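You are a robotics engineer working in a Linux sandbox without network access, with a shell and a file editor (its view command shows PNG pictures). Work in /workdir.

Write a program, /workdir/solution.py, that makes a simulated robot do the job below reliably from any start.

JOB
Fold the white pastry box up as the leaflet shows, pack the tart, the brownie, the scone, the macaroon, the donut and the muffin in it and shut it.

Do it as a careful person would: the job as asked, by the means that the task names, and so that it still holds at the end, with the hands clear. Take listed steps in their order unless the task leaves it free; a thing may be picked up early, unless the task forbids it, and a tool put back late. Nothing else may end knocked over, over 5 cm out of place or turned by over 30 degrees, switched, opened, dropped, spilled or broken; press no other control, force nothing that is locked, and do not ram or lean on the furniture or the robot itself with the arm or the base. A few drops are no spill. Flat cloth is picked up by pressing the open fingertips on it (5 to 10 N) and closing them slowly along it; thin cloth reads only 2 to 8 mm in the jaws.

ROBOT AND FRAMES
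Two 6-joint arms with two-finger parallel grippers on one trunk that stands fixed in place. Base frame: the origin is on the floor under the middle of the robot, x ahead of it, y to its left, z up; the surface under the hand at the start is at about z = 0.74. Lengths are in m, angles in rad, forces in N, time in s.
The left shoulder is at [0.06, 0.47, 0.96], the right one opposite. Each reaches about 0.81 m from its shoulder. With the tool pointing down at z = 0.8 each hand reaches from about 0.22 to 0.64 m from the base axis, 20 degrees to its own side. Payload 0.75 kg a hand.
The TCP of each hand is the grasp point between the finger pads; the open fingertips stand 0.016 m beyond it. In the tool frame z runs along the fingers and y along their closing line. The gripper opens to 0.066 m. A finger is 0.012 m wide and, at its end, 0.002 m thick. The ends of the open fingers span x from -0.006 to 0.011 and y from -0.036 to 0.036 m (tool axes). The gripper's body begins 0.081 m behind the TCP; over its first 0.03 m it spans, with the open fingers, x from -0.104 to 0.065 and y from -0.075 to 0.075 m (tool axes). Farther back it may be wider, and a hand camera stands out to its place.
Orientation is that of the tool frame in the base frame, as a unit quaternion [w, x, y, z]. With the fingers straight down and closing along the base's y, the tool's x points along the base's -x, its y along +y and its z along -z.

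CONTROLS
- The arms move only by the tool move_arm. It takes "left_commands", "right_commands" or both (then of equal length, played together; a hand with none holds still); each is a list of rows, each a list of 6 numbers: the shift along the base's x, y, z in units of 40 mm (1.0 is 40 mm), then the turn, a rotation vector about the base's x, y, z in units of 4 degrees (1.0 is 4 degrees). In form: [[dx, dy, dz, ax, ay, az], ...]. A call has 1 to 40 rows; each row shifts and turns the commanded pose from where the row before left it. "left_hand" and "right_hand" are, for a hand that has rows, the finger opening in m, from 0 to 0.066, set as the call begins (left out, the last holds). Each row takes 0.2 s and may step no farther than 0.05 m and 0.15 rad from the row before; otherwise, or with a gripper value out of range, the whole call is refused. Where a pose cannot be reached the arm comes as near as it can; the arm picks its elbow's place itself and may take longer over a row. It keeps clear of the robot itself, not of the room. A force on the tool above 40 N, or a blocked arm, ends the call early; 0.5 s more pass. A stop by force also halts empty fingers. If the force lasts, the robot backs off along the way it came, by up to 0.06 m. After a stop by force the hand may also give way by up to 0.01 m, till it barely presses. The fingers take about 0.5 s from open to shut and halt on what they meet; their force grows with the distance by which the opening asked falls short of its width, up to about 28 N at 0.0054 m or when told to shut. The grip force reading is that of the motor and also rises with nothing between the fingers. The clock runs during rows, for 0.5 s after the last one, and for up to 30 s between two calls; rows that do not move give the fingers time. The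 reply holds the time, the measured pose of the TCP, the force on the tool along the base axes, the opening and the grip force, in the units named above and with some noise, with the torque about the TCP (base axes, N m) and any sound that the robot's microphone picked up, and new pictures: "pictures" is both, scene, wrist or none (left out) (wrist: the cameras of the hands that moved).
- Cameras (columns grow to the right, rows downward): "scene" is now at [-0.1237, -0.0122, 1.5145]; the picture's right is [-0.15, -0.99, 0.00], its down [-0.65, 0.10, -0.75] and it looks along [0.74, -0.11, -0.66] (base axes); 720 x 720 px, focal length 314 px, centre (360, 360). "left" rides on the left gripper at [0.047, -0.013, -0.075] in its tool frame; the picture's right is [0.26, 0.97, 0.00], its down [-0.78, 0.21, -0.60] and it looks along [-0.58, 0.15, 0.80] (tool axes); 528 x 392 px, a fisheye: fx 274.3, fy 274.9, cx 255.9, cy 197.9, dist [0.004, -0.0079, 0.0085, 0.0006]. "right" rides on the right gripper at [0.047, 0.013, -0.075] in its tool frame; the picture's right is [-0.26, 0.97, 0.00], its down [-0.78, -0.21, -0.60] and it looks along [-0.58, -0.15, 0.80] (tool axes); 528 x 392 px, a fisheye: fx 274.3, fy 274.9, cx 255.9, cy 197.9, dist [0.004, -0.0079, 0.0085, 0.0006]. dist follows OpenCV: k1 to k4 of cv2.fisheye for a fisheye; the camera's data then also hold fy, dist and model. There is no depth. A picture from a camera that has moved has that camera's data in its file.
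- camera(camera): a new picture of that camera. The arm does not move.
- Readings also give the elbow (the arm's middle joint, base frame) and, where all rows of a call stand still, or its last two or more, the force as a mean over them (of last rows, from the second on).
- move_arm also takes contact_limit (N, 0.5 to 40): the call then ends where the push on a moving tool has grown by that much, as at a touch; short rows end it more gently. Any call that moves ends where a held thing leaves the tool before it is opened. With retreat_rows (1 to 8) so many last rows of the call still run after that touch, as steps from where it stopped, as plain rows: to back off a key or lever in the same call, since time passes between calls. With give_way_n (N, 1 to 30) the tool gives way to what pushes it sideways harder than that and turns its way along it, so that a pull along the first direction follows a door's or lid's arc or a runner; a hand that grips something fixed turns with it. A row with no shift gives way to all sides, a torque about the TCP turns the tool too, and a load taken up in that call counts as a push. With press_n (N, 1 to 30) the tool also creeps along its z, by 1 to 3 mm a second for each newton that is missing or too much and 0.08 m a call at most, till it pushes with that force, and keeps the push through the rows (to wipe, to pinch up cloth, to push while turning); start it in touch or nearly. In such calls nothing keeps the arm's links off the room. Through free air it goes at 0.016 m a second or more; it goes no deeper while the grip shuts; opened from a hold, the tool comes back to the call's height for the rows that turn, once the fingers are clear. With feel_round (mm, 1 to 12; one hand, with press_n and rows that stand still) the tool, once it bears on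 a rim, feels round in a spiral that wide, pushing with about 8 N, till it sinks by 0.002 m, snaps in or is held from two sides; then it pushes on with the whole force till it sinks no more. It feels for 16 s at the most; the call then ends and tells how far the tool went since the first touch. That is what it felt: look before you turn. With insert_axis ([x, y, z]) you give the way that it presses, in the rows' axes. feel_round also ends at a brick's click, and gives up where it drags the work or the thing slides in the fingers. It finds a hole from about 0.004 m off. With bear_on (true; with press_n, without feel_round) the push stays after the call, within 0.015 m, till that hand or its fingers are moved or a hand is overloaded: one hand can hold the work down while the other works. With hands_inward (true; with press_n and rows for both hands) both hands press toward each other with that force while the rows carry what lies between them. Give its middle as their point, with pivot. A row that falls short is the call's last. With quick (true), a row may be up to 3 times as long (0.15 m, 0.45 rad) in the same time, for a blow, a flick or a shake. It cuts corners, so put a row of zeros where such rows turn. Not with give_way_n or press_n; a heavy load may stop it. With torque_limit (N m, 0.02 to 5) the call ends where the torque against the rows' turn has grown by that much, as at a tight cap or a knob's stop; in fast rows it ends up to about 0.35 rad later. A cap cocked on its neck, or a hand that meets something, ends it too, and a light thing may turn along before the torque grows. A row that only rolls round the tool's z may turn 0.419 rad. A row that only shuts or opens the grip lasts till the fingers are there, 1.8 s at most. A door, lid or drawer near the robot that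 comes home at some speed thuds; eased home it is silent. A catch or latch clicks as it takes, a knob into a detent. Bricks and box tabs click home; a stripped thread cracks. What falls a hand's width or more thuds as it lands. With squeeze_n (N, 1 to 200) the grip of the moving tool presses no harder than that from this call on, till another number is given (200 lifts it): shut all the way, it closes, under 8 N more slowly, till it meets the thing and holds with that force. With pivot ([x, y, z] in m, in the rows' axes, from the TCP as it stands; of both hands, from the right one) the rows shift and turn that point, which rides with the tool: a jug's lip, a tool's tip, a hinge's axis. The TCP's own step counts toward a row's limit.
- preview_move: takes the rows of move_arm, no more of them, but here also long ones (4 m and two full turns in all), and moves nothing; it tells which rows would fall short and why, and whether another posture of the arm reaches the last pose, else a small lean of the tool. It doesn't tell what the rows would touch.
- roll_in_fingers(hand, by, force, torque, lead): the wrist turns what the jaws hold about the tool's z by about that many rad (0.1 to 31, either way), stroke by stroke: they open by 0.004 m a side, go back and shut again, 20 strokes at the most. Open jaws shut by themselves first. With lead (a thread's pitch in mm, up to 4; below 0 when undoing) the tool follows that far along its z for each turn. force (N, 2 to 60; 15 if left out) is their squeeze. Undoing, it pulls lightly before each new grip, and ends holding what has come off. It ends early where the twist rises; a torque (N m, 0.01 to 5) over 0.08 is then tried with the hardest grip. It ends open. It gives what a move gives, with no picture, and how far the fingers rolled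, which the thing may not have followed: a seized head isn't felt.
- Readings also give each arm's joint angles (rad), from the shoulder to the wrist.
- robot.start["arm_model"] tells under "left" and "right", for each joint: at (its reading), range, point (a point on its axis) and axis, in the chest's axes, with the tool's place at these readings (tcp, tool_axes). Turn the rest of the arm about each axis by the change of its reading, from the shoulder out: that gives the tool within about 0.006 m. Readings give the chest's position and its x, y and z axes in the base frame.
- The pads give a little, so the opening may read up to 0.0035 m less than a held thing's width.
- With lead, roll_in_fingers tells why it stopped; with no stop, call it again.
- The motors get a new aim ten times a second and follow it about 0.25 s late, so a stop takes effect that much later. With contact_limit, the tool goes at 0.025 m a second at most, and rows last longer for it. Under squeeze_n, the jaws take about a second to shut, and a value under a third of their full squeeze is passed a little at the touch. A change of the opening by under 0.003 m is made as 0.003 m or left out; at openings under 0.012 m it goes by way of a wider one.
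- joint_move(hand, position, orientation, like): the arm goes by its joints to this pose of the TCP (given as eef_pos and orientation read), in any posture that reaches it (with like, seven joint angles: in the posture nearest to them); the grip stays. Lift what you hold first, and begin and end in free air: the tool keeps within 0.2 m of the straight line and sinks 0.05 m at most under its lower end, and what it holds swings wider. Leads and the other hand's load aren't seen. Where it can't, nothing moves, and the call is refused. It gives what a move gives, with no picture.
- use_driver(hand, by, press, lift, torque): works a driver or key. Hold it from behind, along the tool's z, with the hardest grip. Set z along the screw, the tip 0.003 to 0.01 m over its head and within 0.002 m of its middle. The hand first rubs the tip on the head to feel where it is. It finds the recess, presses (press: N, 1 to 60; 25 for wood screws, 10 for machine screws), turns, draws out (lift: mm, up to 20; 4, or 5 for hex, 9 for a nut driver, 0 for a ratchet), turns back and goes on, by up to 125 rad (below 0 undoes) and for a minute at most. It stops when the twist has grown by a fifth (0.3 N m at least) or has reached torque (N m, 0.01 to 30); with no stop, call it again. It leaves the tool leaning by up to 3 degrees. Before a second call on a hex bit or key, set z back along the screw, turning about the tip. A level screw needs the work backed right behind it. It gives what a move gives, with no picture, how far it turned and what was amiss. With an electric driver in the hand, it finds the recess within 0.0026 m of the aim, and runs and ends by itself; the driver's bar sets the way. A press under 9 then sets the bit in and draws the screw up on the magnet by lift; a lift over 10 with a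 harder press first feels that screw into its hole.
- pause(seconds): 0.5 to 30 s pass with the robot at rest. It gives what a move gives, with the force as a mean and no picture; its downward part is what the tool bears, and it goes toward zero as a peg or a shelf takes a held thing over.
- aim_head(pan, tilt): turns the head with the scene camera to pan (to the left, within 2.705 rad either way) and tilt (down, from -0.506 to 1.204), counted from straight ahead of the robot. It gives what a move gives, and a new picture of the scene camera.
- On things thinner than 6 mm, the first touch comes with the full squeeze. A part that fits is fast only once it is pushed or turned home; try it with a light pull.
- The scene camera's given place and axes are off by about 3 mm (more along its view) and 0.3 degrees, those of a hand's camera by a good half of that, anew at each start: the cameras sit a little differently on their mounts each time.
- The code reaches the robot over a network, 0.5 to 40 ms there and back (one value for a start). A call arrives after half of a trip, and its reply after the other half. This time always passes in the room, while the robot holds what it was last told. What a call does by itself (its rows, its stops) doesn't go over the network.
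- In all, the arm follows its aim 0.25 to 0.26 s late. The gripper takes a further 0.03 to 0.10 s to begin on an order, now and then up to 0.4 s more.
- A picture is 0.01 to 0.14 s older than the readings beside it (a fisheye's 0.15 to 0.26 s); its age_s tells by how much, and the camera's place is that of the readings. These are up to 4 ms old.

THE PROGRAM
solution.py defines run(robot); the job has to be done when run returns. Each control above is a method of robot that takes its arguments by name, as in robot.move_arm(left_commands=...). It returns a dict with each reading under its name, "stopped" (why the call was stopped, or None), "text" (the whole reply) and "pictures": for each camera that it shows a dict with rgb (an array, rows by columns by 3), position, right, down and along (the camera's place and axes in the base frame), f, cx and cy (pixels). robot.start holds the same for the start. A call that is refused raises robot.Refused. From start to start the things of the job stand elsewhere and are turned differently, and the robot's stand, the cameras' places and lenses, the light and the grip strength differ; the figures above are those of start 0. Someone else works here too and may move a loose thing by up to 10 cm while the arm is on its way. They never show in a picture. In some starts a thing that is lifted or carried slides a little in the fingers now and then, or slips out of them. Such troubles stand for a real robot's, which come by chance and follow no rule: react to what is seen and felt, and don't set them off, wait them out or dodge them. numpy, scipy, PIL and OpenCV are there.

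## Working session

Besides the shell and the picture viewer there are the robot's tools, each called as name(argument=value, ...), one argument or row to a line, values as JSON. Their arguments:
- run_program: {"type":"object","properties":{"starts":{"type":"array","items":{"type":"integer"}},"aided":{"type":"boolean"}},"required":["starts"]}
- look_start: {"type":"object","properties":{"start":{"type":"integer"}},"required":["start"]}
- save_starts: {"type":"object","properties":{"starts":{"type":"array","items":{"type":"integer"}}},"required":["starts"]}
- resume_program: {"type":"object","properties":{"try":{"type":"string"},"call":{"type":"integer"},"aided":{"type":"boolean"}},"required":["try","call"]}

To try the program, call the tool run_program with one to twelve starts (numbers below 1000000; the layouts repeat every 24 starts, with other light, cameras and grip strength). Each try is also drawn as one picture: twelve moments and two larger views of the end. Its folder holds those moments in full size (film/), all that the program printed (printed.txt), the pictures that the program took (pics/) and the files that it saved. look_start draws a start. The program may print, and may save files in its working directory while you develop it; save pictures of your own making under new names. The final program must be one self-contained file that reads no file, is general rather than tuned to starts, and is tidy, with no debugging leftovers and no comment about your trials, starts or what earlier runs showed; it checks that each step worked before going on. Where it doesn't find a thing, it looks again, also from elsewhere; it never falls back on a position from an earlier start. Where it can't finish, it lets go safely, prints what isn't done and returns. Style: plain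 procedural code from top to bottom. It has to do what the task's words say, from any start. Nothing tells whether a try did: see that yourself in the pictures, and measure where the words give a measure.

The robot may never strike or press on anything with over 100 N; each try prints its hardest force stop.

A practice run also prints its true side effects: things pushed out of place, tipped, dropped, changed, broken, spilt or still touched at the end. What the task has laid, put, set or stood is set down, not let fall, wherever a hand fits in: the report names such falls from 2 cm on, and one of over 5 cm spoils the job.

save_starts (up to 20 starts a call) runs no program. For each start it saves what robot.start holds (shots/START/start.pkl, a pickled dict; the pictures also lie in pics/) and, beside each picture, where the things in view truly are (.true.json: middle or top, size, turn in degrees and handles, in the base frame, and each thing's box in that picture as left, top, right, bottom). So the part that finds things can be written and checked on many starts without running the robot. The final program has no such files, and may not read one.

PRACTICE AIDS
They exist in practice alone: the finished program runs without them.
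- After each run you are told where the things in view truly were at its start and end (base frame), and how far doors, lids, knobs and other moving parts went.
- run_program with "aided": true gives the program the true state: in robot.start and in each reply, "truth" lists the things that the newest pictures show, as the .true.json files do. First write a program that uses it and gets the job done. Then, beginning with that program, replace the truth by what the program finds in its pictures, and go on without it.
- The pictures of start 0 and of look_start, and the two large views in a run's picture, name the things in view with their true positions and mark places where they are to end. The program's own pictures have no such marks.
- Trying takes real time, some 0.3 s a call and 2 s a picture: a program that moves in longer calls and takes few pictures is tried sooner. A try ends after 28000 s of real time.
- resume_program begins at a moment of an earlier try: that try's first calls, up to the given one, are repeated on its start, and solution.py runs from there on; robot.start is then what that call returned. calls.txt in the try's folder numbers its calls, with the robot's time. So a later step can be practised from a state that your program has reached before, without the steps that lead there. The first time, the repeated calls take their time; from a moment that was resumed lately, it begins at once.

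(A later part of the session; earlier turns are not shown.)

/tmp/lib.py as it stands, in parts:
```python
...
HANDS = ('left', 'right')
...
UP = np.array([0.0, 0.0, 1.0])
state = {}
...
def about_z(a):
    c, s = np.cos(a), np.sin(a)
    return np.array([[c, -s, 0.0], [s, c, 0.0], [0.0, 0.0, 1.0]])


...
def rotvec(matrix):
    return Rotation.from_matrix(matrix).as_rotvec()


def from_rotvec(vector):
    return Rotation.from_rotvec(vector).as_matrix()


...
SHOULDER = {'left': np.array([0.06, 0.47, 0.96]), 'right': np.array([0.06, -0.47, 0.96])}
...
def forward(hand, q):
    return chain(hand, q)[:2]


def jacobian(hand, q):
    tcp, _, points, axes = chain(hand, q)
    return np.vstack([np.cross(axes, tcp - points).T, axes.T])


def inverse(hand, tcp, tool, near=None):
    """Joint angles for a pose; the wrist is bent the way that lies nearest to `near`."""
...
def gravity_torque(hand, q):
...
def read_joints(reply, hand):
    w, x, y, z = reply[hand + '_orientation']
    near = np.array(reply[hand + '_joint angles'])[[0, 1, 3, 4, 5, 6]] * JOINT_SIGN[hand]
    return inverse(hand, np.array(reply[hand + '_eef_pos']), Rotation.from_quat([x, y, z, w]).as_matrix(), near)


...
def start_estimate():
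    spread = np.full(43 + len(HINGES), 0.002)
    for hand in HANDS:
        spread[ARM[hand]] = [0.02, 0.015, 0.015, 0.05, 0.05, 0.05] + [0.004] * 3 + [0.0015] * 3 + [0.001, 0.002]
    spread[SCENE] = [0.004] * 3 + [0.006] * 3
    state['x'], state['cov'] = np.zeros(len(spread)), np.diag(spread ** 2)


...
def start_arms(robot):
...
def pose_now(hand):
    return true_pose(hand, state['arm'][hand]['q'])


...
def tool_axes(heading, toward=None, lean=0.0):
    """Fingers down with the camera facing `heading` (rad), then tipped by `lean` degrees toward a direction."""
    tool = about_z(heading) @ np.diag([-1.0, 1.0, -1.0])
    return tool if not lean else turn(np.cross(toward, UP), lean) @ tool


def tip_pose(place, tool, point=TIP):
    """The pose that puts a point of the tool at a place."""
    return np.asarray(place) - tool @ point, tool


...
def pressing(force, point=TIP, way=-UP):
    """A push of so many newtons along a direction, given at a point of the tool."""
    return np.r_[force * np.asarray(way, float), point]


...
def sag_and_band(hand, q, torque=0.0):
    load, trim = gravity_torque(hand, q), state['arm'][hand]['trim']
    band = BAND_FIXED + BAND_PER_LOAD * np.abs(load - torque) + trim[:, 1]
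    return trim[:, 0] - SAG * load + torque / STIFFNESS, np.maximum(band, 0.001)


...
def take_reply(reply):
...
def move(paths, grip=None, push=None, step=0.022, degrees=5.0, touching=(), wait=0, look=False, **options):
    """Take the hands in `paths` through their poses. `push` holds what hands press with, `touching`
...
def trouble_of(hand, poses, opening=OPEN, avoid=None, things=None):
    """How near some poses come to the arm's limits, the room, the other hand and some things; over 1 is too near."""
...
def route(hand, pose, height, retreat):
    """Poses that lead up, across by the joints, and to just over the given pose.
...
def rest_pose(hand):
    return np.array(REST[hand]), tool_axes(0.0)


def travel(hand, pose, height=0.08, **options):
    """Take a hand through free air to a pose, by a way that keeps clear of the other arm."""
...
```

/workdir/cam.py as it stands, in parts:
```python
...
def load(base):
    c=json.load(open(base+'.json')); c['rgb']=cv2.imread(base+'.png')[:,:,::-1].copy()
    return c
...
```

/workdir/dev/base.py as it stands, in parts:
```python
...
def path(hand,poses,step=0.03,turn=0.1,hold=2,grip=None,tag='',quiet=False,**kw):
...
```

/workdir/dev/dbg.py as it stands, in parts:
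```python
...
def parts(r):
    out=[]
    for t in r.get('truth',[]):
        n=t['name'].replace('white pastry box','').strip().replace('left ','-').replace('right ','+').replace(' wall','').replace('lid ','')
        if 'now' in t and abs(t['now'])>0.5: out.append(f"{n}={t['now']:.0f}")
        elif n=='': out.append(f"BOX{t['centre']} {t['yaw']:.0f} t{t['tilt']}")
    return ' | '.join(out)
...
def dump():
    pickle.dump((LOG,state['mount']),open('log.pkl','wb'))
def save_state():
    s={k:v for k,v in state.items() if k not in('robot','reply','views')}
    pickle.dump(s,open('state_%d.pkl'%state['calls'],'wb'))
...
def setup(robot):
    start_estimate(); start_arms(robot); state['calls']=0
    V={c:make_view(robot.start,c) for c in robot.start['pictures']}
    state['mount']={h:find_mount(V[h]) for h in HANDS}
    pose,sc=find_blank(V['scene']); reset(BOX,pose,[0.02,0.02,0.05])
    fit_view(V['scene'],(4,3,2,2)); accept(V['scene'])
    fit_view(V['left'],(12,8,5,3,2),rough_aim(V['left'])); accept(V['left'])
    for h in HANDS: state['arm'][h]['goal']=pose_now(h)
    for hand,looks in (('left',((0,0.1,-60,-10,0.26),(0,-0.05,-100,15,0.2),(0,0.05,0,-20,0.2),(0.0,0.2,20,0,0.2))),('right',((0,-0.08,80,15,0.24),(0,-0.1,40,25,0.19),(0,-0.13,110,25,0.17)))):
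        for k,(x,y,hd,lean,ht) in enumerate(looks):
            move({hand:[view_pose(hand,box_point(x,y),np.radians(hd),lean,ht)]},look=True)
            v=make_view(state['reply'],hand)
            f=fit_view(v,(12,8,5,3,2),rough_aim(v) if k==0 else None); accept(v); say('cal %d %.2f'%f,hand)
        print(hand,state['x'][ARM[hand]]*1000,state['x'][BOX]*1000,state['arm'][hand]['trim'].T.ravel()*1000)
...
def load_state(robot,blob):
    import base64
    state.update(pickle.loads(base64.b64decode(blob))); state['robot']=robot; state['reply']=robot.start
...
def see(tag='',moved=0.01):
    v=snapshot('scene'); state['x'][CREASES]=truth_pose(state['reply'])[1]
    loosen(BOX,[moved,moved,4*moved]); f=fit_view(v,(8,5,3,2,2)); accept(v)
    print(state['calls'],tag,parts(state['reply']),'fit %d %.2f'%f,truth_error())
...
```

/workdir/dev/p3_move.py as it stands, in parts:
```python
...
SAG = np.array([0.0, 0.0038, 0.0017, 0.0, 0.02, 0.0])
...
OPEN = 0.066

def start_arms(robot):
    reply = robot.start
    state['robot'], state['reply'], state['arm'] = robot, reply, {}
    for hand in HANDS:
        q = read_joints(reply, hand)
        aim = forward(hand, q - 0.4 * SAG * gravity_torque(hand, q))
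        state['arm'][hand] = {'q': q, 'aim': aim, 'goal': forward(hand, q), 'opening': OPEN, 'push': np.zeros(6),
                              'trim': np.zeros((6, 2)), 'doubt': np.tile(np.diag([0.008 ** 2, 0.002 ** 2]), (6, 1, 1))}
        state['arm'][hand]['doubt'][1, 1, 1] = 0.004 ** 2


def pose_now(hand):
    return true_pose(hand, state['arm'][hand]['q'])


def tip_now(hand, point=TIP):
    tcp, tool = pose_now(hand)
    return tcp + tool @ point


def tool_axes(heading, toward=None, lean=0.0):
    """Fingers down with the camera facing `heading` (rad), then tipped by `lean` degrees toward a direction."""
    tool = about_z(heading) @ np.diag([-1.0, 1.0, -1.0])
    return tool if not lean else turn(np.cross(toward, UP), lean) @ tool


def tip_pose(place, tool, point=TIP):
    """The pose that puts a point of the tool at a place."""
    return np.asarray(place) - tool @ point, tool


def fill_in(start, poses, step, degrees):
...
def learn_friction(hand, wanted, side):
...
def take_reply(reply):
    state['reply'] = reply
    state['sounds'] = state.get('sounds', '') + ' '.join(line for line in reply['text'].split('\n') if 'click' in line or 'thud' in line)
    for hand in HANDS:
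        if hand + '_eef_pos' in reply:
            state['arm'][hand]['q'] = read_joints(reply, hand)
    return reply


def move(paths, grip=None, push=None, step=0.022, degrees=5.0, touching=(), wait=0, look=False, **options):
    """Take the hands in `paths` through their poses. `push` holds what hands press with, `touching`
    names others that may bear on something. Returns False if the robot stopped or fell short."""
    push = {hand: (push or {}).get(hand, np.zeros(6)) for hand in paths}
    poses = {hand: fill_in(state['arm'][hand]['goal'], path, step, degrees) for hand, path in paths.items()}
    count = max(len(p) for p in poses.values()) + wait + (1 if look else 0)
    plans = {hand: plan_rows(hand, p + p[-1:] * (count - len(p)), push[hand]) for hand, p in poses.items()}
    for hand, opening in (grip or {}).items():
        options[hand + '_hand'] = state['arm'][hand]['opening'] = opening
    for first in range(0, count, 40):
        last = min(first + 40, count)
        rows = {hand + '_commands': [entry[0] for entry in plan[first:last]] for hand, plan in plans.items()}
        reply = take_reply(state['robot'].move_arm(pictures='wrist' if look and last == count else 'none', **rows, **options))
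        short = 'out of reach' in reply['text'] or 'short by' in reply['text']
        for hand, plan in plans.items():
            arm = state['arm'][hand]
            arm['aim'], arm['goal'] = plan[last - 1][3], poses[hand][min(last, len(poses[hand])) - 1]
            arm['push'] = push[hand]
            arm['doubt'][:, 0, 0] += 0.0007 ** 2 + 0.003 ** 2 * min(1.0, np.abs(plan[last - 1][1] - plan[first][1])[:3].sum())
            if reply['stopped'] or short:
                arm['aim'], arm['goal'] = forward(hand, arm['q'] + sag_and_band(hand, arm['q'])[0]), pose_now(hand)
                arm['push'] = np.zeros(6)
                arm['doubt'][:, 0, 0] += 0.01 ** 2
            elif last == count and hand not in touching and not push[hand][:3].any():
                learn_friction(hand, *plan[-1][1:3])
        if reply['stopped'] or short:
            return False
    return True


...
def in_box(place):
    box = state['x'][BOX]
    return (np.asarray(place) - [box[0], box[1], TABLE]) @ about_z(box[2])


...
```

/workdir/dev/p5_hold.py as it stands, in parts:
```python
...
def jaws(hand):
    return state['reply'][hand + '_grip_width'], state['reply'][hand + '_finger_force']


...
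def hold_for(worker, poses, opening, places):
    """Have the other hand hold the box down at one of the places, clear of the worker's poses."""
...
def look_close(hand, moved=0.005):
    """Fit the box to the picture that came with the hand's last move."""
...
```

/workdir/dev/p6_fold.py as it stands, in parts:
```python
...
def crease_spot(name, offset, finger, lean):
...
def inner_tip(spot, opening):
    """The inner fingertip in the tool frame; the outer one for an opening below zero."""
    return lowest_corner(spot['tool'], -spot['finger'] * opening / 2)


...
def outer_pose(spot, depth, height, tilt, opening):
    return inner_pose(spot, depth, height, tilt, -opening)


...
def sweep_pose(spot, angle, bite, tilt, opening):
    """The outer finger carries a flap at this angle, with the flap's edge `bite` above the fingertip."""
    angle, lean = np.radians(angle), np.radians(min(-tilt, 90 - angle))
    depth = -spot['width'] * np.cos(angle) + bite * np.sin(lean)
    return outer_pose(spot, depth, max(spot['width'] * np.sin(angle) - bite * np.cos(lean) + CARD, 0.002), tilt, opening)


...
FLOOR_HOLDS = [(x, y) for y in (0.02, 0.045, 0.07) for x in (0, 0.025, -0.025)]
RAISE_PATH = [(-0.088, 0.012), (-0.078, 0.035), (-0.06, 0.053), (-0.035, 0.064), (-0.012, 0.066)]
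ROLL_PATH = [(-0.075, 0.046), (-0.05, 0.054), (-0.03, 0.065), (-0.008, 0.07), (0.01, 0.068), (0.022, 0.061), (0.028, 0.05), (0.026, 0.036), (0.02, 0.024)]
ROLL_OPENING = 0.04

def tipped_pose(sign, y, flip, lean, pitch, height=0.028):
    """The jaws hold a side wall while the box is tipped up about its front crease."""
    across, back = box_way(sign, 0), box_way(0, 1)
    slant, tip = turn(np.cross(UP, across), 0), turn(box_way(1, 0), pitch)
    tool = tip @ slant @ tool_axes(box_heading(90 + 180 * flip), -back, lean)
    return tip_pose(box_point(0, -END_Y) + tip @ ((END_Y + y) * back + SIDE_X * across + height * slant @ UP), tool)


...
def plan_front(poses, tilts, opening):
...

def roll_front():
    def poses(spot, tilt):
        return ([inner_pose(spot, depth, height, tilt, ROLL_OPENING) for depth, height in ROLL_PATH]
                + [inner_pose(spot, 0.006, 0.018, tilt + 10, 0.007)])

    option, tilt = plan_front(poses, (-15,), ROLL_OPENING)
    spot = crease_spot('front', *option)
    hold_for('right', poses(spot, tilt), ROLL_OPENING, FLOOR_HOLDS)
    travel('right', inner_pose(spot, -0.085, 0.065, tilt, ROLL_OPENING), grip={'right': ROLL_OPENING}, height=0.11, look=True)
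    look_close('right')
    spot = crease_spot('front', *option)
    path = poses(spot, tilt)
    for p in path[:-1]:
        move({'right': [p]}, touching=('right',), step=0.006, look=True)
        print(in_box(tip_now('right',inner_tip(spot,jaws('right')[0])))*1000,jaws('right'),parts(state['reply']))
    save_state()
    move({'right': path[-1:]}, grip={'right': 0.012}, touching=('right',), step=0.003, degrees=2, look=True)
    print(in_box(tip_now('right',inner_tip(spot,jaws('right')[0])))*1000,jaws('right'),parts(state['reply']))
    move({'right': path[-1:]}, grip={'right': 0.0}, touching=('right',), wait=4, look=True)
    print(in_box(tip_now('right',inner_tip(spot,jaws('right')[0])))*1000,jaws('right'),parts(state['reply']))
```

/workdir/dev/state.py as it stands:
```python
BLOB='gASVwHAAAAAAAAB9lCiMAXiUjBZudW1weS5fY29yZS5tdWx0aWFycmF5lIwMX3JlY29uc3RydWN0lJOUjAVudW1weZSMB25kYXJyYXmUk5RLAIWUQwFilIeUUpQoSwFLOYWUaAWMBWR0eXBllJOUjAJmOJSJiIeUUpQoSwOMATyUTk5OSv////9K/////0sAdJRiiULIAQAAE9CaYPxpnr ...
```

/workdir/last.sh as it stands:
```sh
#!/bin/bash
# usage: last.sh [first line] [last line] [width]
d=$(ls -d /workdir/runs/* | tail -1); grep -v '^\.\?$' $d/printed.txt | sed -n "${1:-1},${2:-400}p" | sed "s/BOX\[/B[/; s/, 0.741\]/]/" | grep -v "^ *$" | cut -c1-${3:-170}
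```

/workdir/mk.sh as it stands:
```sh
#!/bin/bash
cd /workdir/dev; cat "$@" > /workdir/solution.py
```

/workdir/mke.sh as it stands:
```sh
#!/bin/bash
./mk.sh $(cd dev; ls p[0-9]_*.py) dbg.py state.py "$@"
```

View /workdir/pics/m.png

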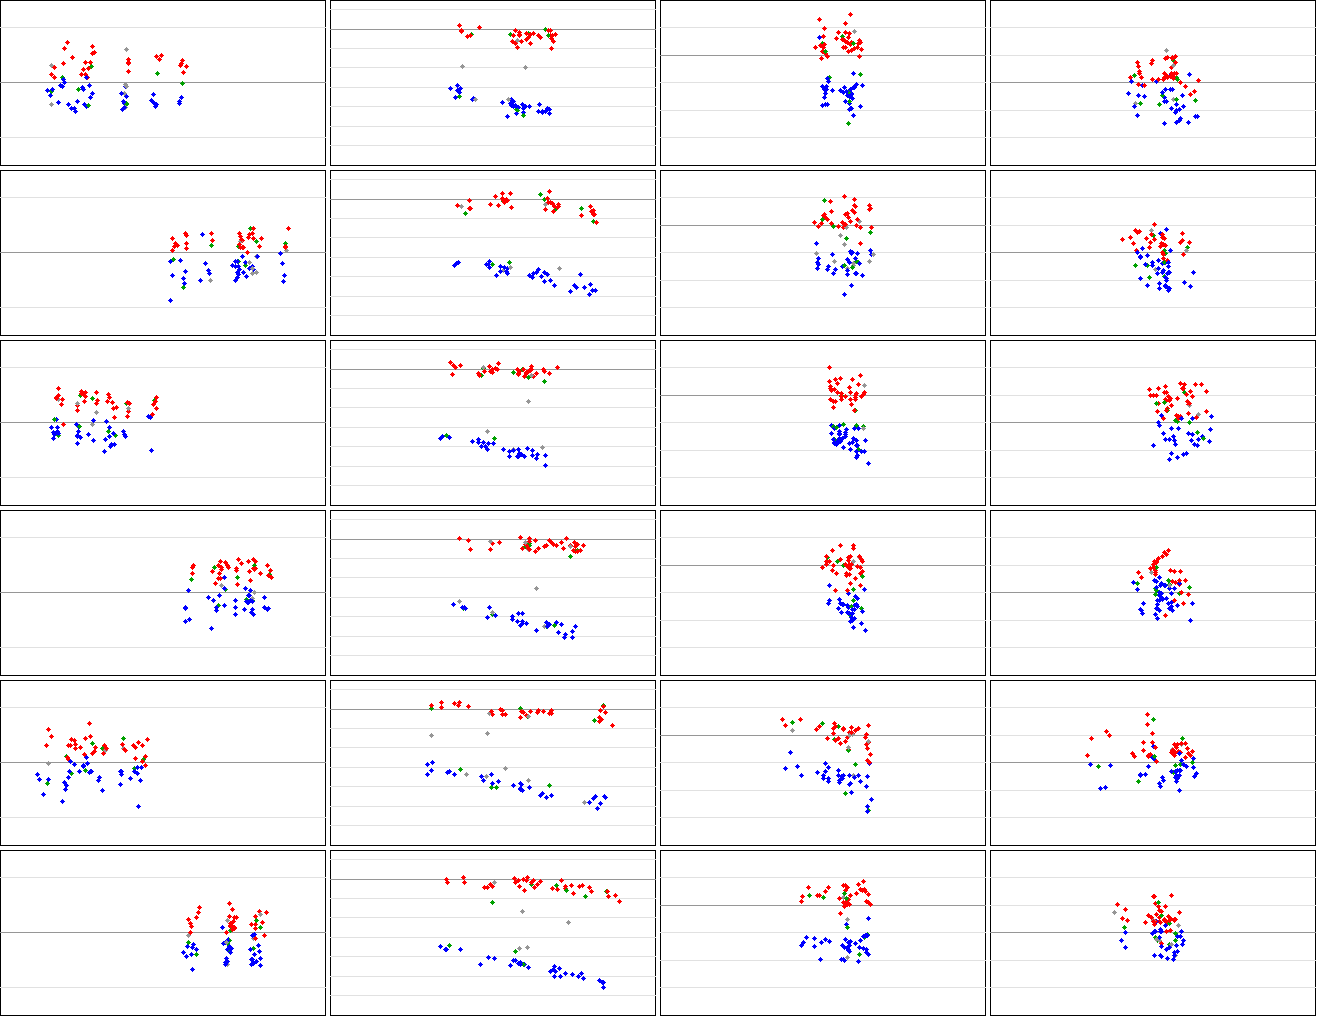

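```bash
cd /workdir && cat > dev/e22.py <<'E'
def wander(tag,P):
    keep={h:(state['arm'][h]['trim'].copy(),state['arm'][h]['doubt'].copy()) for h in HANDS}; E={h:[] for h in HANDS}
    for dz in (0.03,0.015,0.03,0.015):
        move({h:[(P[h][0]+[dz,dz,dz+0.02],P[h][1])] for h in HANDS},touching=HANDS)
        for h in HANDS: E[h].append(np.r_[pose_now(h)[0]-state['arm'][h]['goal'][0],rotvec(pose_now(h)[1]@P[h][1].T)]*1000)
    for h in HANDS: print(tag,h,np.mean(E[h],0))
def run(robot):
    start_estimate(); start_arms(robot); state['calls']=0
    for h in HANDS:
        tcp,tool=rest_pose(h); x,y,z,w=Rotation.from_matrix(tool).as_quat()
        r=take_reply(robot.joint_move(hand=h,position=tcp.tolist(),orientation=[w,x,y,z]))
        a=state['arm'][h]; a['aim']=(tcp,tool); a['goal']=pose_now(h)
    P={'left':(np.array([0.45,0.25,0.757]),tool_axes(-0.5)),'right':(np.array([0.40,-0.01,0.757]),tool_axes(0.9,about_z(0.9)[:,0],30))}
    move({h:route(h,P[h],0.08,0) for h in HANDS},step=0.04,degrees=8)
    for k in range(4): move({h:[(P[h][0]+[0.01*(k%2),0.01*(k%2),0.03+0.02*(k%2)],P[h][1])] for h in HANDS})
    wander('clean',P)
    def show():
        r=state['reply']
        for h in HANDS:
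            a=state['arm'][h]; print('   ',h,'aim-read',(a['aim'][0]-pose_now(h)[0])*1000,'F',r[h+'_ft_force'],'sag',(forward(h,a['q']+sag_and_band(h,a['q'])[0])[0]-pose_now(h)[0])*1000)
    move({'right':[P['right']]},push={'right':pressing(18)},step=0.006); show()
    move({'left':[P['left']]},step=0.01); move({'left':[P['left']]*6},push={'left':pressing(70)}); print(state['reply']['text'][-700:]); show()
    take_reply(robot.pause(seconds=1)); show()
    wander('after stop',P)
    move({'left':[(np.array([0.72,0.25,0.82]),P['left'][1])]}); print(state['reply']['text'][-700:]); show()
    move({'left':[(P['left'][0]+0.05*UP,P['left'][1])]},touching=HANDS)
    wander('after short',P)
    move({'left':[(P['left'][0]-0.03*UP,P['left'][1])]},step=0.005,contact_limit=6); print(state['reply']['text'][-700:]); show()
    wander('after touch',P)
    print(' '*3500)
E
./mke.sh e22.py
```

```text
(no output)
```

run_program(
  starts=[5],
  aided=true,
)

```text
start 5: the program ran to its end; ended at 40 s after 30 calls; force stops 1, the hardest at 49 N; side effects: none; picture: runs/048_start5/film.png
truly, at the start (base frame, m): white pastry box middle [0.415, 0.226, 0.741], turned -4.0 degrees; tart middle [0.314, -0.241, 0.751], turned -155.0 degrees; white pastry box inside top [0.415, 0.227, 0.742], turned -4.0 degrees; brownie middle [0.333, -0.323, 0.751], turned -35.0 degrees; scone middle [0.337, -0.135, 0.753], turned -80.0 degrees; macaroon middle [0.547, -0.065, 0.754], turned -7.0 degrees; donut middle [0.428, -0.306, 0.75], turned 150.0 degrees; muffin middle [0.493, -0.182, 0.755], turned 65.0 degrees; white pastry box left front ear middle [0.28, 0.103, 0.741], turned to -0.0 degrees (shut 90.0, open 0.0); white pastry box front wall middle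 [0.406, 0.095, 0.741], turned to -0.0 degrees (shut 90.0, open 0.0); white pastry box wall top middle [0.405, 0.067, 0.741], turned to -0.0 degrees (shut 90.0, open 0.0); white pastry box inner wall middle [0.403, 0.039, 0.741], turned to -0.0 degrees (shut 90.0, open 0.0); white pastry box left side middle [0.288, 0.234, 0.741], turned to 0.0 degrees (shut 90.0, open 0.0); white pastry box right front ear middle [0.533, 0.086, 0.741], turned to -0.0 degrees (shut 90.0, open 0.0); white pastry box right side middle [0.542, 0.217, 0.741], turned to 0.0 degrees (shut 90.0, open 0.0); white pastry box left back ear middle [0.298, 0.364, 0.741], turned to 0.0 degrees (shut 90.0, open 0.0)
truly, at the end (base frame, m): white pastry box middle [0.415, 0.226, 0.741], turned -4.0 degrees; tart middle [0.314, -0.241, 0.751], turned -155.0 degrees; white pastry box inside top [0.415, 0.227, 0.742], turned -4.0 degrees; brownie middle [0.333, -0.323, 0.751], turned -35.0 degrees; scone middle [0.337, -0.135, 0.753], turned -80.0 degrees; macaroon middle [0.547, -0.065, 0.754], turned -7.0 degrees; donut middle [0.428, -0.306, 0.75], turned 150.0 degrees; muffin middle [0.493, -0.182, 0.755], turned 65.0 degrees; white pastry box inner wall middle [0.403, 0.039, 0.741], turned to -0.0 degrees (shut 90.0, open 0.0); white pastry box wall top middle [0.405, 0.067, 0.741], turned to -0.0 degrees (shut 90.0, open 0.0); white pastry box right side middle [0.542, 0.217, 0.741], turned to 0.0 degrees (shut 90.0, open 0.0); white pastry box front wall middle [0.407, 0.096, 0.741], turned to 0.0 degrees (shut 90.0, open 0.0); white pastry box back wall middle [0.424, 0.356, 0.741], turned to -0.0 degrees (shut 90.0, open 0.0); white pastry box right back ear middle [0.551, 0.347, 0.741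], turned to 0.0 degrees (shut 90.0, open 0.0); white pastry box right front ear middle [0.533, 0.086, 0.741], turned to 0.0 degrees (shut 90.0, open 0.0); white pastry box left side middle [0.289, 0.235, 0.741], turned to 0.0 degrees (shut 90.0, open 0.0)
truly, parts that move: white pastry box left front ear turns from 90 (shut) to 0 (open) degrees: -0 at the start, -0 to -0 on the way, 0 at the end; white pastry box front wall turns from 90 (shut) to 0 (open) degrees: -0 at the start, -0 to -0 on the way, 0 at the end; white pastry box wall top turns from 90 (shut) to 0 (open) degrees: -0 at the start, -0 to -0 on the way, -0 at the end; white pastry box inner wall turns from 90 (shut) to 0 (open) degrees: -0 at the start, -0 to -0 on the way, -0 at the end; white pastry box left side turns from 90 (shut) to 0 (open) degrees: 0 at the start, 0 to 0 on the way, 0 at the end; white pastry box right front ear turns from 90 (shut) to 0 (open) degrees: -0 at the start, -0 to -0 on the way, 0 at the end; white pastry box right side turns from 90 (shut) to 0 (open) degrees: 0 at the start, 0 to 0 on the way, 0 at the end; white pastry box left back ear turns from 90 (shut) to 0 (open) degrees: 0 at the start, 0 to 0 on the way, 0 at the end
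```

```bash
cd /workdir && ./last.sh 1 90 420 | grep -v "^left_\|^right_\|^chest\|^head\|!!\|^time"
```

```text
clean left [ 0.6  0.4  0.2  1.   1.8 -3. ]
clean right [ 0.7 -0.6 -0.2 -0.9 -1.1 -2. ]
    left aim-read [ 0.3 -1.8  1.6] F [2.3, -0.5, 3.5] sag [ 6.  -2.5 12.3]
    right aim-read [ -9.2  -9.4 -21.1] F [3.4, 3.9, 20.7] sag [ 4.4  5.7 16.1]
.0138, 0.7555]
left joints allow a turn about the tool's z of: [2.967, -2.967]
stops so far: 1, the hardest at 49 N
stopped in row 3 (left hand): the force on the tool passed its limit at 49 N (the readings are from after the stop); the commanded pose is now the measured one
    left aim-read [ 5.5 -4.1 10.1] F [-4.8, 1.6, 2.7] sag [ 5.5 -4.1 10.1]
    right aim-read [ -9.   -9.6 -20.7] F [-2.9, -4.8, 5.1] sag [ 4.4  5.7 16.1]
    left aim-read [ 5.4 -3.8  9.9] F [-3.7, 2.1, 0.4] sag [ 5.5 -4.1 10.1]
    right aim-read [ -9.   -9.7 -20.9] F [-1.7, -1.8, 2.0] sag [ 4.4  5.7 16.1]
after stop left [-1.4  0.4 -2.2  0.2  6.7  0.3]
after stop right [ 13.6  15.7  31.5  51.  -58.1  15.2]
24, 0.05]
left joints allow a turn about the tool's z of: [2.793, -3.142]
stops so far: 1, the hardest at 49 N
    left aim-read [ 5.6 -2.8 19.2] F [-6.1, 0.8, -0.6] sag [ 0.9 -3.3 12.2]
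    right aim-read [-10.   -9.   -5.5] F [7.1, 8.4, -4.4] sag [ 3.7  4.5 19. ]
after short left [-0.6 -0.7 -8.9 13.1 29.2 -0.4]
after short right [ 13.3  14.9  33.3  52.5 -56.6  13.5]
eef_pos: [0.4278, 0.019, 0.8255]
left joints allow a turn about the tool's z of: [2.967, -2.967]
stops so far: 1, the hardest at 49 N
stopped in row 2 (left hand): the force on the tool changed by as much as was asked; the commanded pose now lies on the row's line, as far along as the tool got
    left aim-read [ 5.  -5.   4.9] F [-2.9, 2.4, -0.6] sag [ 5.  -5.   4.9]
    right aim-read [-9.  -7.4 -5.1] F [-2.5, -4.5, -0.7] sag [ 3.7  4.5 18.9]
after touch left [-2.7 -1.3 -3.7 -2.4  0.6 -6.5]
after touch right [ 12.4  11.2  18.7  28.3 -43.5  13.7]
```

```bash
cd /workdir
cat > dev/e22.py <<'E'
def run(robot):
    start_estimate(); start_arms(robot); state['calls']=0
    rng=np.random.default_rng(int(robot.start['left_eef_pos'][0]*1e5)); D=[]
    def log(kind):
        r=state['reply']
        for h in HANDS:
            a=state['arm'][h]; D.append((h,kind,a['q'].copy(),a['aim'],np.r_[r[h+'_ft_force'],r[h+'_torque']]))
    for h in HANDS:
        tcp,tool=rest_pose(h); x,y,z,w=Rotation.from_matrix(tool).as_quat()
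        r=take_reply(robot.joint_move(hand=h,position=tcp.tolist(),orientation=[w,x,y,z]))
        a=state['arm'][h]; a['aim']=(tcp,tool); a['goal']=pose_now(h)
    for k in range(10):
        P={}
        for h,s in (('left',1),('right',-1)):
            while True:
                p=np.array([rng.uniform(0.33,0.55),s*rng.uniform(0.13,0.45),rng.uniform(0.83,0.86 if k%2 else 1.0)]); away=p-SHOULDER[h]; hd=np.arctan2(away[1],away[0])
                d=hd+rng.uniform(-1.2,1.2); R=tool_axes(hd+rng.uniform(-1.3,1.3),np.array([np.cos(d),np.sin(d),0]),rng.uniform(0,35 if k%2 else 60))
                if trouble_of(h,[(p,R)])<0.6 and np.hypot(*away[:2])>0.3+0.015*k: break
            P[h]=(p,R)
        paths={h:route(h,P[h],0.08,0)+[P[h]] for h in HANDS}
        for j in range(4):
            move(paths,step=0.04 if j==0 else 0.01,degrees=8 if j==0 else 5); log(0)
            paths={h:[(P[h][0]+rng.uniform(-1,1,3)*0.012,from_rotvec(rng.normal(size=3)*0.03)@P[h][1])] for h in HANDS}
        if k%2:
            tcp,tool=P['left']; low=tip_pose([tcp[0],tcp[1],0.765],tool); move({'left':[low]})
            for f in (10,22):
                move({'left':[(low[0]-0.015*UP,tool)]},push={'left':pressing(f)},step=0.005,wait=2); log(1)
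            move({'left':[P['left']]},touching=HANDS)
    pickle.dump(D,open('id.pkl','wb'))
    print(' '*3500)
E
./mke.sh e22.py
```

```text
(no output)
```

run_program(
  starts=[5,19],
  aided=true,
)

```text
start 5: the program ran to its end; ended at 100 s after 62 calls; force stops 0; side effects: none; picture: runs/049_start5/film.png
truly, at the start (base frame, m): white pastry box middle [0.415, 0.226, 0.741], turned -4.0 degrees; tart middle [0.314, -0.241, 0.751], turned -155.0 degrees; white pastry box inside top [0.415, 0.227, 0.742], turned -4.0 degrees; brownie middle [0.333, -0.323, 0.751], turned -35.0 degrees; scone middle [0.337, -0.135, 0.753], turned -80.0 degrees; macaroon middle [0.547, -0.065, 0.754], turned -7.0 degrees; donut middle [0.428, -0.306, 0.75], turned 150.0 degrees; muffin middle [0.493, -0.182, 0.755], turned 65.0 degrees; white pastry box left front ear middle [0.28, 0.103, 0.741], turned to -0.0 degrees (shut 90.0, open 0.0); white pastry box front wall middle [0.406, 0.095, 0.741], turned to -0.0 degrees (shut 90.0, open 0.0); white pastry box wall top middle [0.405, 0.067, 0.741], turned to -0.0 degrees (shut 90.0, open 0.0); white pastry box inner wall middle [0.403, 0.039, 0.741], turned to -0.0 degrees (shut 90.0, open 0.0); white pastry box left side middle [0.288, 0.234, 0.741], turned to 0.0 degrees (shut 90.0, open 0.0); white pastry box right front ear middle [0.533, 0.086, 0.741], turned to -0.0 degrees (shut 90.0, open 0.0); white pastry box right side middle [0.542, 0.217, 0.741], turned to 0.0 degrees (shut 90.0, open 0.0); white pastry box left back ear middle [0.298, 0.364, 0.741], turned to 0.0 degrees (shut 90.0, open 0.0)
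truly, at the end (base frame, m): white pastry box middle [0.405, 0.232, 0.741], turned -4.0 degrees; tart middle [0.314, -0.241, 0.751], turned -155.0 degrees; white pastry box inside top [0.405, 0.234, 0.742], turned -4.0 degrees; brownie middle [0.333, -0.323, 0.751], turned -35.0 degrees; scone middle [0.337, -0.135, 0.753], turned -80.0 degrees; macaroon middle [0.547, -0.065, 0.754], turned -7.0 degrees; donut middle [0.428, -0.306, 0.75], turned 150.0 degrees; muffin middle [0.493, -0.182, 0.755], turned 65.0 degrees; white pastry box right front ear middle [0.522, 0.092, 0.741], turned to 0.0 degrees (shut 90.0, open 0.0); white pastry box right side middle [0.532, 0.223, 0.741], turned to 0.0 degrees (shut 90.0, open 0.0); white pastry box front wall middle [0.395, 0.102, 0.741], turned to 0.0 degrees (shut 90.0, open 0.0); white pastry box wall top middle [0.393, 0.074, 0.741], turned to 0.0 degrees (shut 90.0, open 0.0); white pastry box inner wall middle [0.391, 0.046, 0.741], turned to 0.0 degrees (shut 90.0, open 0.0); leaflet middle [0.745, 0.186, 0.873], turned -95.0 degrees; white pastry box right back ear middle [0.541, 0.353, 0.741], turned to 0.0 degrees (shut 90.0, open 0.0); white pastry box left front ear middle [0.269, 0.111, 0.741], turned to 0.0 degrees (shut 90.0, open 0.0)
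truly, parts that move: white pastry box left front ear turns from 90 (shut) to 0 (open) degrees: -0 at the start, -0 to -0 on the way, 0 at the end; white pastry box front wall turns from 90 (shut) to 0 (open) degrees: -0 at the start, -0 to -0 on the way, 0 at the end; white pastry box wall top turns from 90 (shut) to 0 (open) degrees: -0 at the start, -0 to -0 on the way, 0 at the end; white pastry box inner wall turns from 90 (shut) to 0 (open) degrees: -0 at the start, -0 to -0 on the way, 0 at the end; white pastry box left side turns from 90 (shut) to 0 (open) degrees: 0 at the start, 0 to 0 on the way, 0 at the end; white pastry box right front ear turns from 90 (shut) to 0 (open) degrees: -0 at the start, -0 to -0 on the way, 0 at the end; white pastry box right side turns from 90 (shut) to 0 (open) degrees: 0 at the start, 0 to 0 on the way, 0 at the end; white pastry box left back ear turns from 90 (shut) to 0 (open) degrees: 0 at the start, 0 to 0 on the way, 0 at the end

start 19: the program ran to its end; ended at 104 s after 62 calls; force stops 0; side effects: none; picture: runs/049_start19/film.png
truly, at the start (base frame, m): white pastry box middle [0.378, 0.148, 0.741], turned 0.0 degrees; tart middle [0.468, -0.141, 0.751], turned 96.0 degrees; white pastry box inside top [0.378, 0.15, 0.742], turned 0.0 degrees; brownie middle [0.304, -0.187, 0.751], turned -49.0 degrees; scone middle [0.32, -0.27, 0.753], turned 45.0 degrees; macaroon middle [0.553, -0.273, 0.754], turned -136.0 degrees; donut middle [0.451, -0.225, 0.75], turned -19.0 degrees; muffin middle [0.389, -0.138, 0.755], turned 121.0 degrees; white pastry box front wall middle [0.377, 0.018, 0.741], turned to -0.0 degrees (shut 90.0, open 0.0); white pastry box wall top middle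 [0.377, -0.011, 0.741], turned to -0.0 degrees (shut 90.0, open 0.0); white pastry box inner wall middle [0.377, -0.039, 0.741], turned to -0.0 degrees (shut 90.0, open 0.0); white pastry box left front ear middle [0.25, 0.018, 0.741], turned to -0.0 degrees (shut 90.0, open 0.0); white pastry box left side middle [0.251, 0.149, 0.741], turned to 0.0 degrees (shut 90.0, open 0.0); white pastry box right front ear middle [0.504, 0.016, 0.741], turned to -0.0 degrees (shut 90.0, open 0.0); white pastry box right side middle [0.505, 0.148, 0.741], turned to 0.0 degrees (shut 90.0, open 0.0); white pastry box back wall middle [0.379, 0.279, 0.741], turned to -0.0 degrees (shut 90.0, open 0.0)
truly, at the end (base frame, m): white pastry box middle [0.367, 0.16, 0.741], turned -2.0 degrees; tart middle [0.468, -0.141, 0.751], turned 96.0 degrees; white pastry box inside top [0.367, 0.161, 0.742], turned -2.0 degrees; brownie middle [0.304, -0.187, 0.751], turned -49.0 degrees; scone middle [0.32, -0.27, 0.753], turned 45.0 degrees; macaroon middle [0.553, -0.273, 0.754], turned -136.0 degrees; donut middle [0.451, -0.225, 0.75], turned -19.0 degrees; muffin middle [0.389, -0.138, 0.755], turned 121.0 degrees; white pastry box right lid wing middle [0.493, 0.418, 0.741], turned to 0.1 degrees (shut 90.0, open 0.0); white pastry box right back ear middle [0.497, 0.286, 0.741], turned to 0.0 degrees (shut 90.0, open 0.0); white pastry box lid middle [0.374, 0.418, 0.741], turned to -0.0 degrees (shut 90.0, open 0.0); white pastry box back wall middle [0.371, 0.291, 0.741], turned to 0.0 degrees (shut 90.0, open 0.0); white pastry box lid flap middle [0.378, 0.541, 0.741], turned to 0.0 degrees (shut 90.0, open 0.0); white pastry box right side middle [0.494, 0.156, 0.741], turned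 to 0.0 degrees (shut 90.0, open 0.0); leaflet middle [0.741, 0.199, 0.873], turned -86.0 degrees; white pastry box left lid wing middle [0.256, 0.425, 0.741], turned to 0.0 degrees (shut 90.0, open 0.0)
truly, parts that move: white pastry box front wall turns from 90 (shut) to 0 (open) degrees: -0 at the start, -0 to -0 on the way, 0 at the end; white pastry box wall top turns from 90 (shut) to 0 (open) degrees: -0 at the start, -0 to -0 on the way, 0 at the end; white pastry box inner wall turns from 90 (shut) to 0 (open) degrees: -0 at the start, -0 to -0 on the way, -0 at the end; white pastry box left front ear turns from 90 (shut) to 0 (open) degrees: -0 at the start, -0 to -0 on the way, -0 at the end; white pastry box left side turns from 90 (shut) to 0 (open) degrees: 0 at the start, 0 to 0 on the way, 0 at the end; white pastry box right front ear turns from 90 (shut) to 0 (open) degrees: -0 at the start, -0 to -0 on the way, 0 at the end; white pastry box right side turns from 90 (shut) to 0 (open) degrees: 0 at the start, 0 to 0 on the way, 0 at the end; white pastry box back wall turns from 90 (shut) to 0 (open) degrees: -0 at the start, -0.1 to -0 on the way, 0 at the end
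```

```bash
cd /workdir && cat runs/049*/printed.txt | grep -v '^ *$' | cut -c1-200; cat > an_f.py <<'E'
import sys,pickle; sys.path.insert(0,'/tmp')
from lib import *
np.set_printoptions(linewidth=200,precision=1,suppress=True)
for st in (5,19):
  D=pickle.load(open(f'runs/049_start{st}/id.pkl','rb'))
  for h in HANDS:
    d=[x for x in D if x[0]==h]
    Q=np.array([x[2] for x in d]); C=np.array([inverse(h,*x[3],x[2]) for x in d]); G=np.array([gravity_torque(h,q) for q in Q]); T=np.array([jacobian(h,x[2]).T@x[4] for x in d])
    out=[]
    for j in range(6):
        A=np.c_[T[:,j],G[:,j]*(j>0),np.ones(len(d))]; c=np.linalg.lstsq(A,(C-Q)[:,j],rcond=None)[0]; r=A@c-(C-Q)[:,j]
        out.append('K%.0f g%.1f c%.1f sd%.1f'%(-1/c[0],c[1]*1000,c[2]*1000,r.std()*1000))
    print(st,h,' | '.join(out))
E
python an_f.py
```

```text
5 left K861 g0.0 c-1.2 sd3.1 | K197 g-0.8 c-14.2 sd14.5 | K302 g-3.8 c7.8 sd3.5 | K-661 g-7.2 c1.3 sd4.1 | K-527 g-6.6 c0.9 sd5.5 | K21 g0.0 c-1.0 sd6.0
5 right K251 g0.0 c0.2 sd2.3 | K191 g-0.6 c-13.6 sd16.4 | K302 g-4.6 c9.9 sd4.0 | K-144 g-15.9 c0.4 sd6.0 | K-301 g-3.1 c-1.0 sd5.1 | K-42 g0.0 c-0.7 sd7.3
19 left K688 g0.0 c-0.7 sd3.1 | K189 g-0.7 c-12.2 sd14.8 | K361 g2.4 c-13.6 sd5.2 | K1975 g4.1 c-2.0 sd7.6 | K4937 g-5.1 c-1.2 sd6.8 | K38 g0.0 c0.2 sd8.0
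19 right K253 g0.0 c0.1 sd3.3 | K124 g1.4 c-30.3 sd16.1 | K310 g7.2 c-28.5 sd4.6 | K-164 g-19.6 c1.2 sd4.8 | K-782 g-4.8 c0.9 sd6.4 | K131 g0.0 c-0.2 sd6.2
```

```bash
cd /workdir && python - <<'P'
s=open('dev/p3_move.py').read()
a=s.index('def start_arms'); b=s.index('def pose_now')
s=s[:a]+'''def start_arms(robot):
    state['robot'], state['reply'], state['arm'], state['sounds'] = robot, robot.start, {}, ''
    for hand in HANDS:
        state['arm'][hand] = {'q': read_joints(robot.start, hand), 'opening': OPEN, 'trim': np.zeros((6, 2)),
                              'doubt': np.tile(np.diag([0.004 ** 2, 0.002 ** 2]), (6, 1, 1))}
        state['arm'][hand]['doubt'][1, 1, 1] = 0.004 ** 2
        forget_aim(hand)


def forget_aim(hand):
    """After a stop the robot holds each arm where it is; the command is then known only roughly."""
    arm = state['arm'][hand]
    arm['aim'] = forward(hand, arm['q'] - 0.85 * SAG * gravity_torque(hand, arm['q']))
    arm['goal'], arm['push'], arm['exact'] = pose_now(hand), np.zeros(6), False
    arm['trim'][:, 0] = 0
    arm['doubt'][:, 0, 0] += 0.006 ** 2


def fix_aim(hand):
    """Give a hand in free air its present command anew, so that this is known exactly."""
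    arm = state['arm'][hand]
    x, y, z, w = Rotation.from_matrix(arm['aim'][1]).as_quat()
    take_reply(state['robot'].joint_move(hand=hand, position=arm['aim'][0].tolist(), orientation=[w, x, y, z],
                                         like=list(state['reply'][hand + '_joint angles'])))
    arm['goal'], arm['exact'] = pose_now(hand), True
    arm['trim'][:, 0] = 0
    arm['doubt'][:, 0, :] = arm['doubt'][:, :, 0] = 0
    arm['doubt'][:, 0, 0] = 0.004 ** 2


'''+s[b:]
s=s.replace("state['sounds'] = state.get('sounds', '') + ' '","state['sounds'] += ' '")
s=s.replace('''            if reply['stopped'] or short:
                arm['aim'], arm['goal'] = forward(hand, arm['q'] + sag_and_band(hand, arm['q'])[0]), pose_now(hand)
                arm['push'] = np.zeros(6)
                arm['doubt'][:, 0, 0] += 0.01 ** 2
            elif last == count and hand not in touching and not push[hand][:3].any():
                learn_friction(hand, *plan[-1][1:3])
        if reply['stopped'] or short:
            return False
    return True
''','''        if reply['stopped'] or short:
            for hand in HANDS if reply['stopped'] else plans:
                forget_aim(hand)
            return False
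    for hand, plan in plans.items():
        if hand not in touching and not push[hand][:3].any():
            learn_friction(hand, *plan[-1][1:3])
    return True
''')
open('dev/p3_move.py','w').write(s)
s=open('dev/p6_fold.py').read()
a=s.index('def roll_front')
s=s[:a]+'''def roll_front():
    def poses(spot, tilt):
        return ([sweep_pose(spot, angle, 0.012, slope, OPEN) for angle, slope in LIFT_PATH]
                + [outer_pose(spot, -0.003, height, slope, opening) for height, slope, opening in ROLL_PATH])

    option, tilt = plan_front(poses, (-15,), OPEN)
    spot = crease_spot('front', *option)
    hold_for('right', poses(spot, tilt), OPEN, FLOOR_HOLDS)
    travel('right', outer_pose(spot, -0.1, 0.07, -30, OPEN), grip={'right': OPEN}, height=0.11, look=True)
    look_close('right')
    spot = crease_spot('front', *option)
    path = poses(spot, tilt)
    def show(): print(in_box(tip_now('right',inner_tip(spot,-jaws('right')[0])))*1000,in_box(tip_now('right',inner_tip(spot,jaws('right')[0])))[1:]*1000,jaws('right'),parts(state['reply']))
    move({'right': [outer_pose(spot, -0.066, 0.008, -30, OPEN)]}, step=0.012); show()
    for p in path[:len(LIFT_PATH)]:
        move({'right': [p]}, push={'right': pressing(2, inner_tip(spot, -OPEN), spot['inward'])}, step=0.008, look=True); show()
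    for pose, (_, _, opening) in zip(path[len(LIFT_PATH):], ROLL_PATH):
        move({'right': [pose]}, grip={'right': opening}, touching=('right',), step=0.008, look=True); show()
    save_state()
    move({'right': path[-1:]}, grip={'right': 0.0}, touching=('right',), wait=4, look=True); show()
'''
a=s.index('ROLL_PATH = '); b=s.index('def tipped_pose')
s=s[:a]+'''LIFT_PATH = [(20, -30), (35, -38), (50, -46), (65, -50), (78, -50), (87, -50)]
ROLL_PATH = [(0.04, -48, 0.059), (0.04, -46, 0.052), (0.04, -44, 0.046), (0.034, -31, 0.041), (0.027, -21, 0.035),
             (0.024, -16, 0.029), (0.022, -12, 0.023), (0.021, -8, 0.017), (0.02, -5, 0.012), (0.02, -3, 0.006)]


'''+s[b:]
open('dev/p6_fold.py','w').write(s)
s=open('dev/dbg.py').read()
s+='''
def resync():
    for h in HANDS:
        state['arm'][h]['trim'][:]=0; state['arm'][h]['doubt']=np.tile(np.diag([0.004 ** 2, 0.002 ** 2]), (6, 1, 1)); state['arm'][h]['doubt'][1, 1, 1] = 0.004 ** 2
        forget_aim(h); fix_aim(h)
        g=state['arm'][h]['goal']
        for d in (0.02,0.005,0.02): move({h:[(g[0]+d*UP+[d/2,0,0],g[1])]})
'''
s=s.replace("for h in HANDS: state['arm'][h]['goal']=pose_now(h)","for h in HANDS: fix_aim(h)")
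open('dev/dbg.py','w').write(s)
P
cat > dev/e18.py <<'E'
def run(robot):
    load_state(robot,BLOB); resync()
    roll_front(); see(); save_state()
    print(' '*3500)
E
./mke.sh e18.py
```

```text
(no output)
```

resume_program(
  try="045_start5",
  call=232,
  aided=true,
)

```text
start 5: the program ran to its end; ended at 466 s after 30 calls; force stops 0; side effects: tart box is still touched; tart box front is still touched; tart box inner is still touched; picture: runs/050_start5/film.png
truly, at the start (base frame, m): white pastry box middle [0.415, 0.226, 0.741], turned -4.0 degrees; tart middle [0.314, -0.241, 0.751], turned -155.0 degrees; white pastry box inside top [0.415, 0.227, 0.742], turned -4.0 degrees; brownie middle [0.333, -0.323, 0.751], turned -35.0 degrees; scone middle [0.337, -0.135, 0.753], turned -80.0 degrees; macaroon middle [0.547, -0.065, 0.754], turned -7.0 degrees; donut middle [0.428, -0.306, 0.75], turned 150.0 degrees; muffin middle [0.493, -0.182, 0.755], turned 65.0 degrees; white pastry box left front ear middle [0.28, 0.103, 0.741], turned to -0.0 degrees (shut 90.0, open 0.0); white pastry box front wall middle [0.406, 0.095, 0.741], turned to -0.0 degrees (shut 90.0, open 0.0); white pastry box wall top middle [0.405, 0.067, 0.741], turned to -0.0 degrees (shut 90.0, open 0.0); white pastry box inner wall middle [0.403, 0.039, 0.741], turned to -0.0 degrees (shut 90.0, open 0.0); white pastry box left side middle [0.288, 0.234, 0.741], turned to 0.0 degrees (shut 90.0, open 0.0); white pastry box right front ear middle [0.533, 0.086, 0.741], turned to -0.0 degrees (shut 90.0, open 0.0); white pastry box right side middle [0.542, 0.217, 0.741], turned to 0.0 degrees (shut 90.0, open 0.0); white pastry box left back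 ear middle [0.298, 0.364, 0.741], turned to 0.0 degrees (shut 90.0, open 0.0)
truly, at the end (base frame, m): white pastry box middle [0.418, 0.144, 0.741], turned -7.0 degrees; tart middle [0.314, -0.241, 0.751], turned -155.0 degrees; white pastry box inside top [0.418, 0.145, 0.742], turned -7.0 degrees; scone middle [0.337, -0.135, 0.753], turned -80.0 degrees; macaroon middle [0.547, -0.065, 0.754], turned -7.0 degrees; muffin middle [0.493, -0.182, 0.755], turned 65.0 degrees; white pastry box inner wall middle [0.405, 0.045, 0.77], turned to 126.6 degrees (shut 90.0, open 0.0); white pastry box front wall middle [0.404, 0.041, 0.767], turned to 90.5 degrees (shut 90.0, open 0.0); white pastry box wall top middle [0.405, 0.043, 0.794], turned to 52.8 degrees (shut 90.0, open 0.0); white pastry box left front ear middle [0.333, 0.052, 0.768], turned to 90.0 degrees (shut 90.0, open 0.0); white pastry box right front ear middle [0.475, 0.034, 0.766], turned to 89.9 degrees (shut 90.0, open 0.0); white pastry box left side middle [0.317, 0.157, 0.767], turned to 88.0 degrees (shut 90.0, open 0.0); white pastry box back wall middle [0.435, 0.274, 0.742], turned to -0.4 degrees (shut 90.0, open 0.0); white pastry box left back ear middle [0.358, 0.261, 0.768], turned to 77.6 degrees (shut 90.0, open 0.0); white pastry box right side middle [0.517, 0.131, 0.767], turned to 91.5 degrees (shut 90.0, open 0.0); white pastry box right back ear middle [0.504, 0.242, 0.767], turned to 77.9 degrees (shut 90.0, open 0.0)
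truly, parts that move: white pastry box left front ear turns from 90 (shut) to 0 (open) degrees: -0 at the start, -0 to 90.4 on the way, 90 at the end; white pastry box front wall turns from 90 (shut) to 0 (open) degrees: -0 at the start, -0 to 90.5 on the way, 90.5 at the end; white pastry box wall top turns from 90 (shut) to 0 (open) degrees: -0 at the start, -0 to 52.8 on the way, 52.8 at the end; white pastry box inner wall turns from 90 (shut) to 0 (open) degrees: -0 at the start, -0 to 126.7 on the way, 126.6 at the end; white pastry box left side turns from 90 (shut) to 0 (open) degrees: 0 at the start, 0 to 88 on the way, 88 at the end; white pastry box right front ear turns from 90 (shut) to 0 (open) degrees: -0 at the start, -0 to 92.5 on the way, 89.9 at the end; white pastry box right side turns from 90 (shut) to 0 (open) degrees: 0 at the start, 0 to 91.6 on the way, 91.5 at the end; white pastry box left back ear turns from 90 (shut) to 0 (open) degrees: 0 at the start, 0 to 77.7 on the way, 77.6 at the end
```

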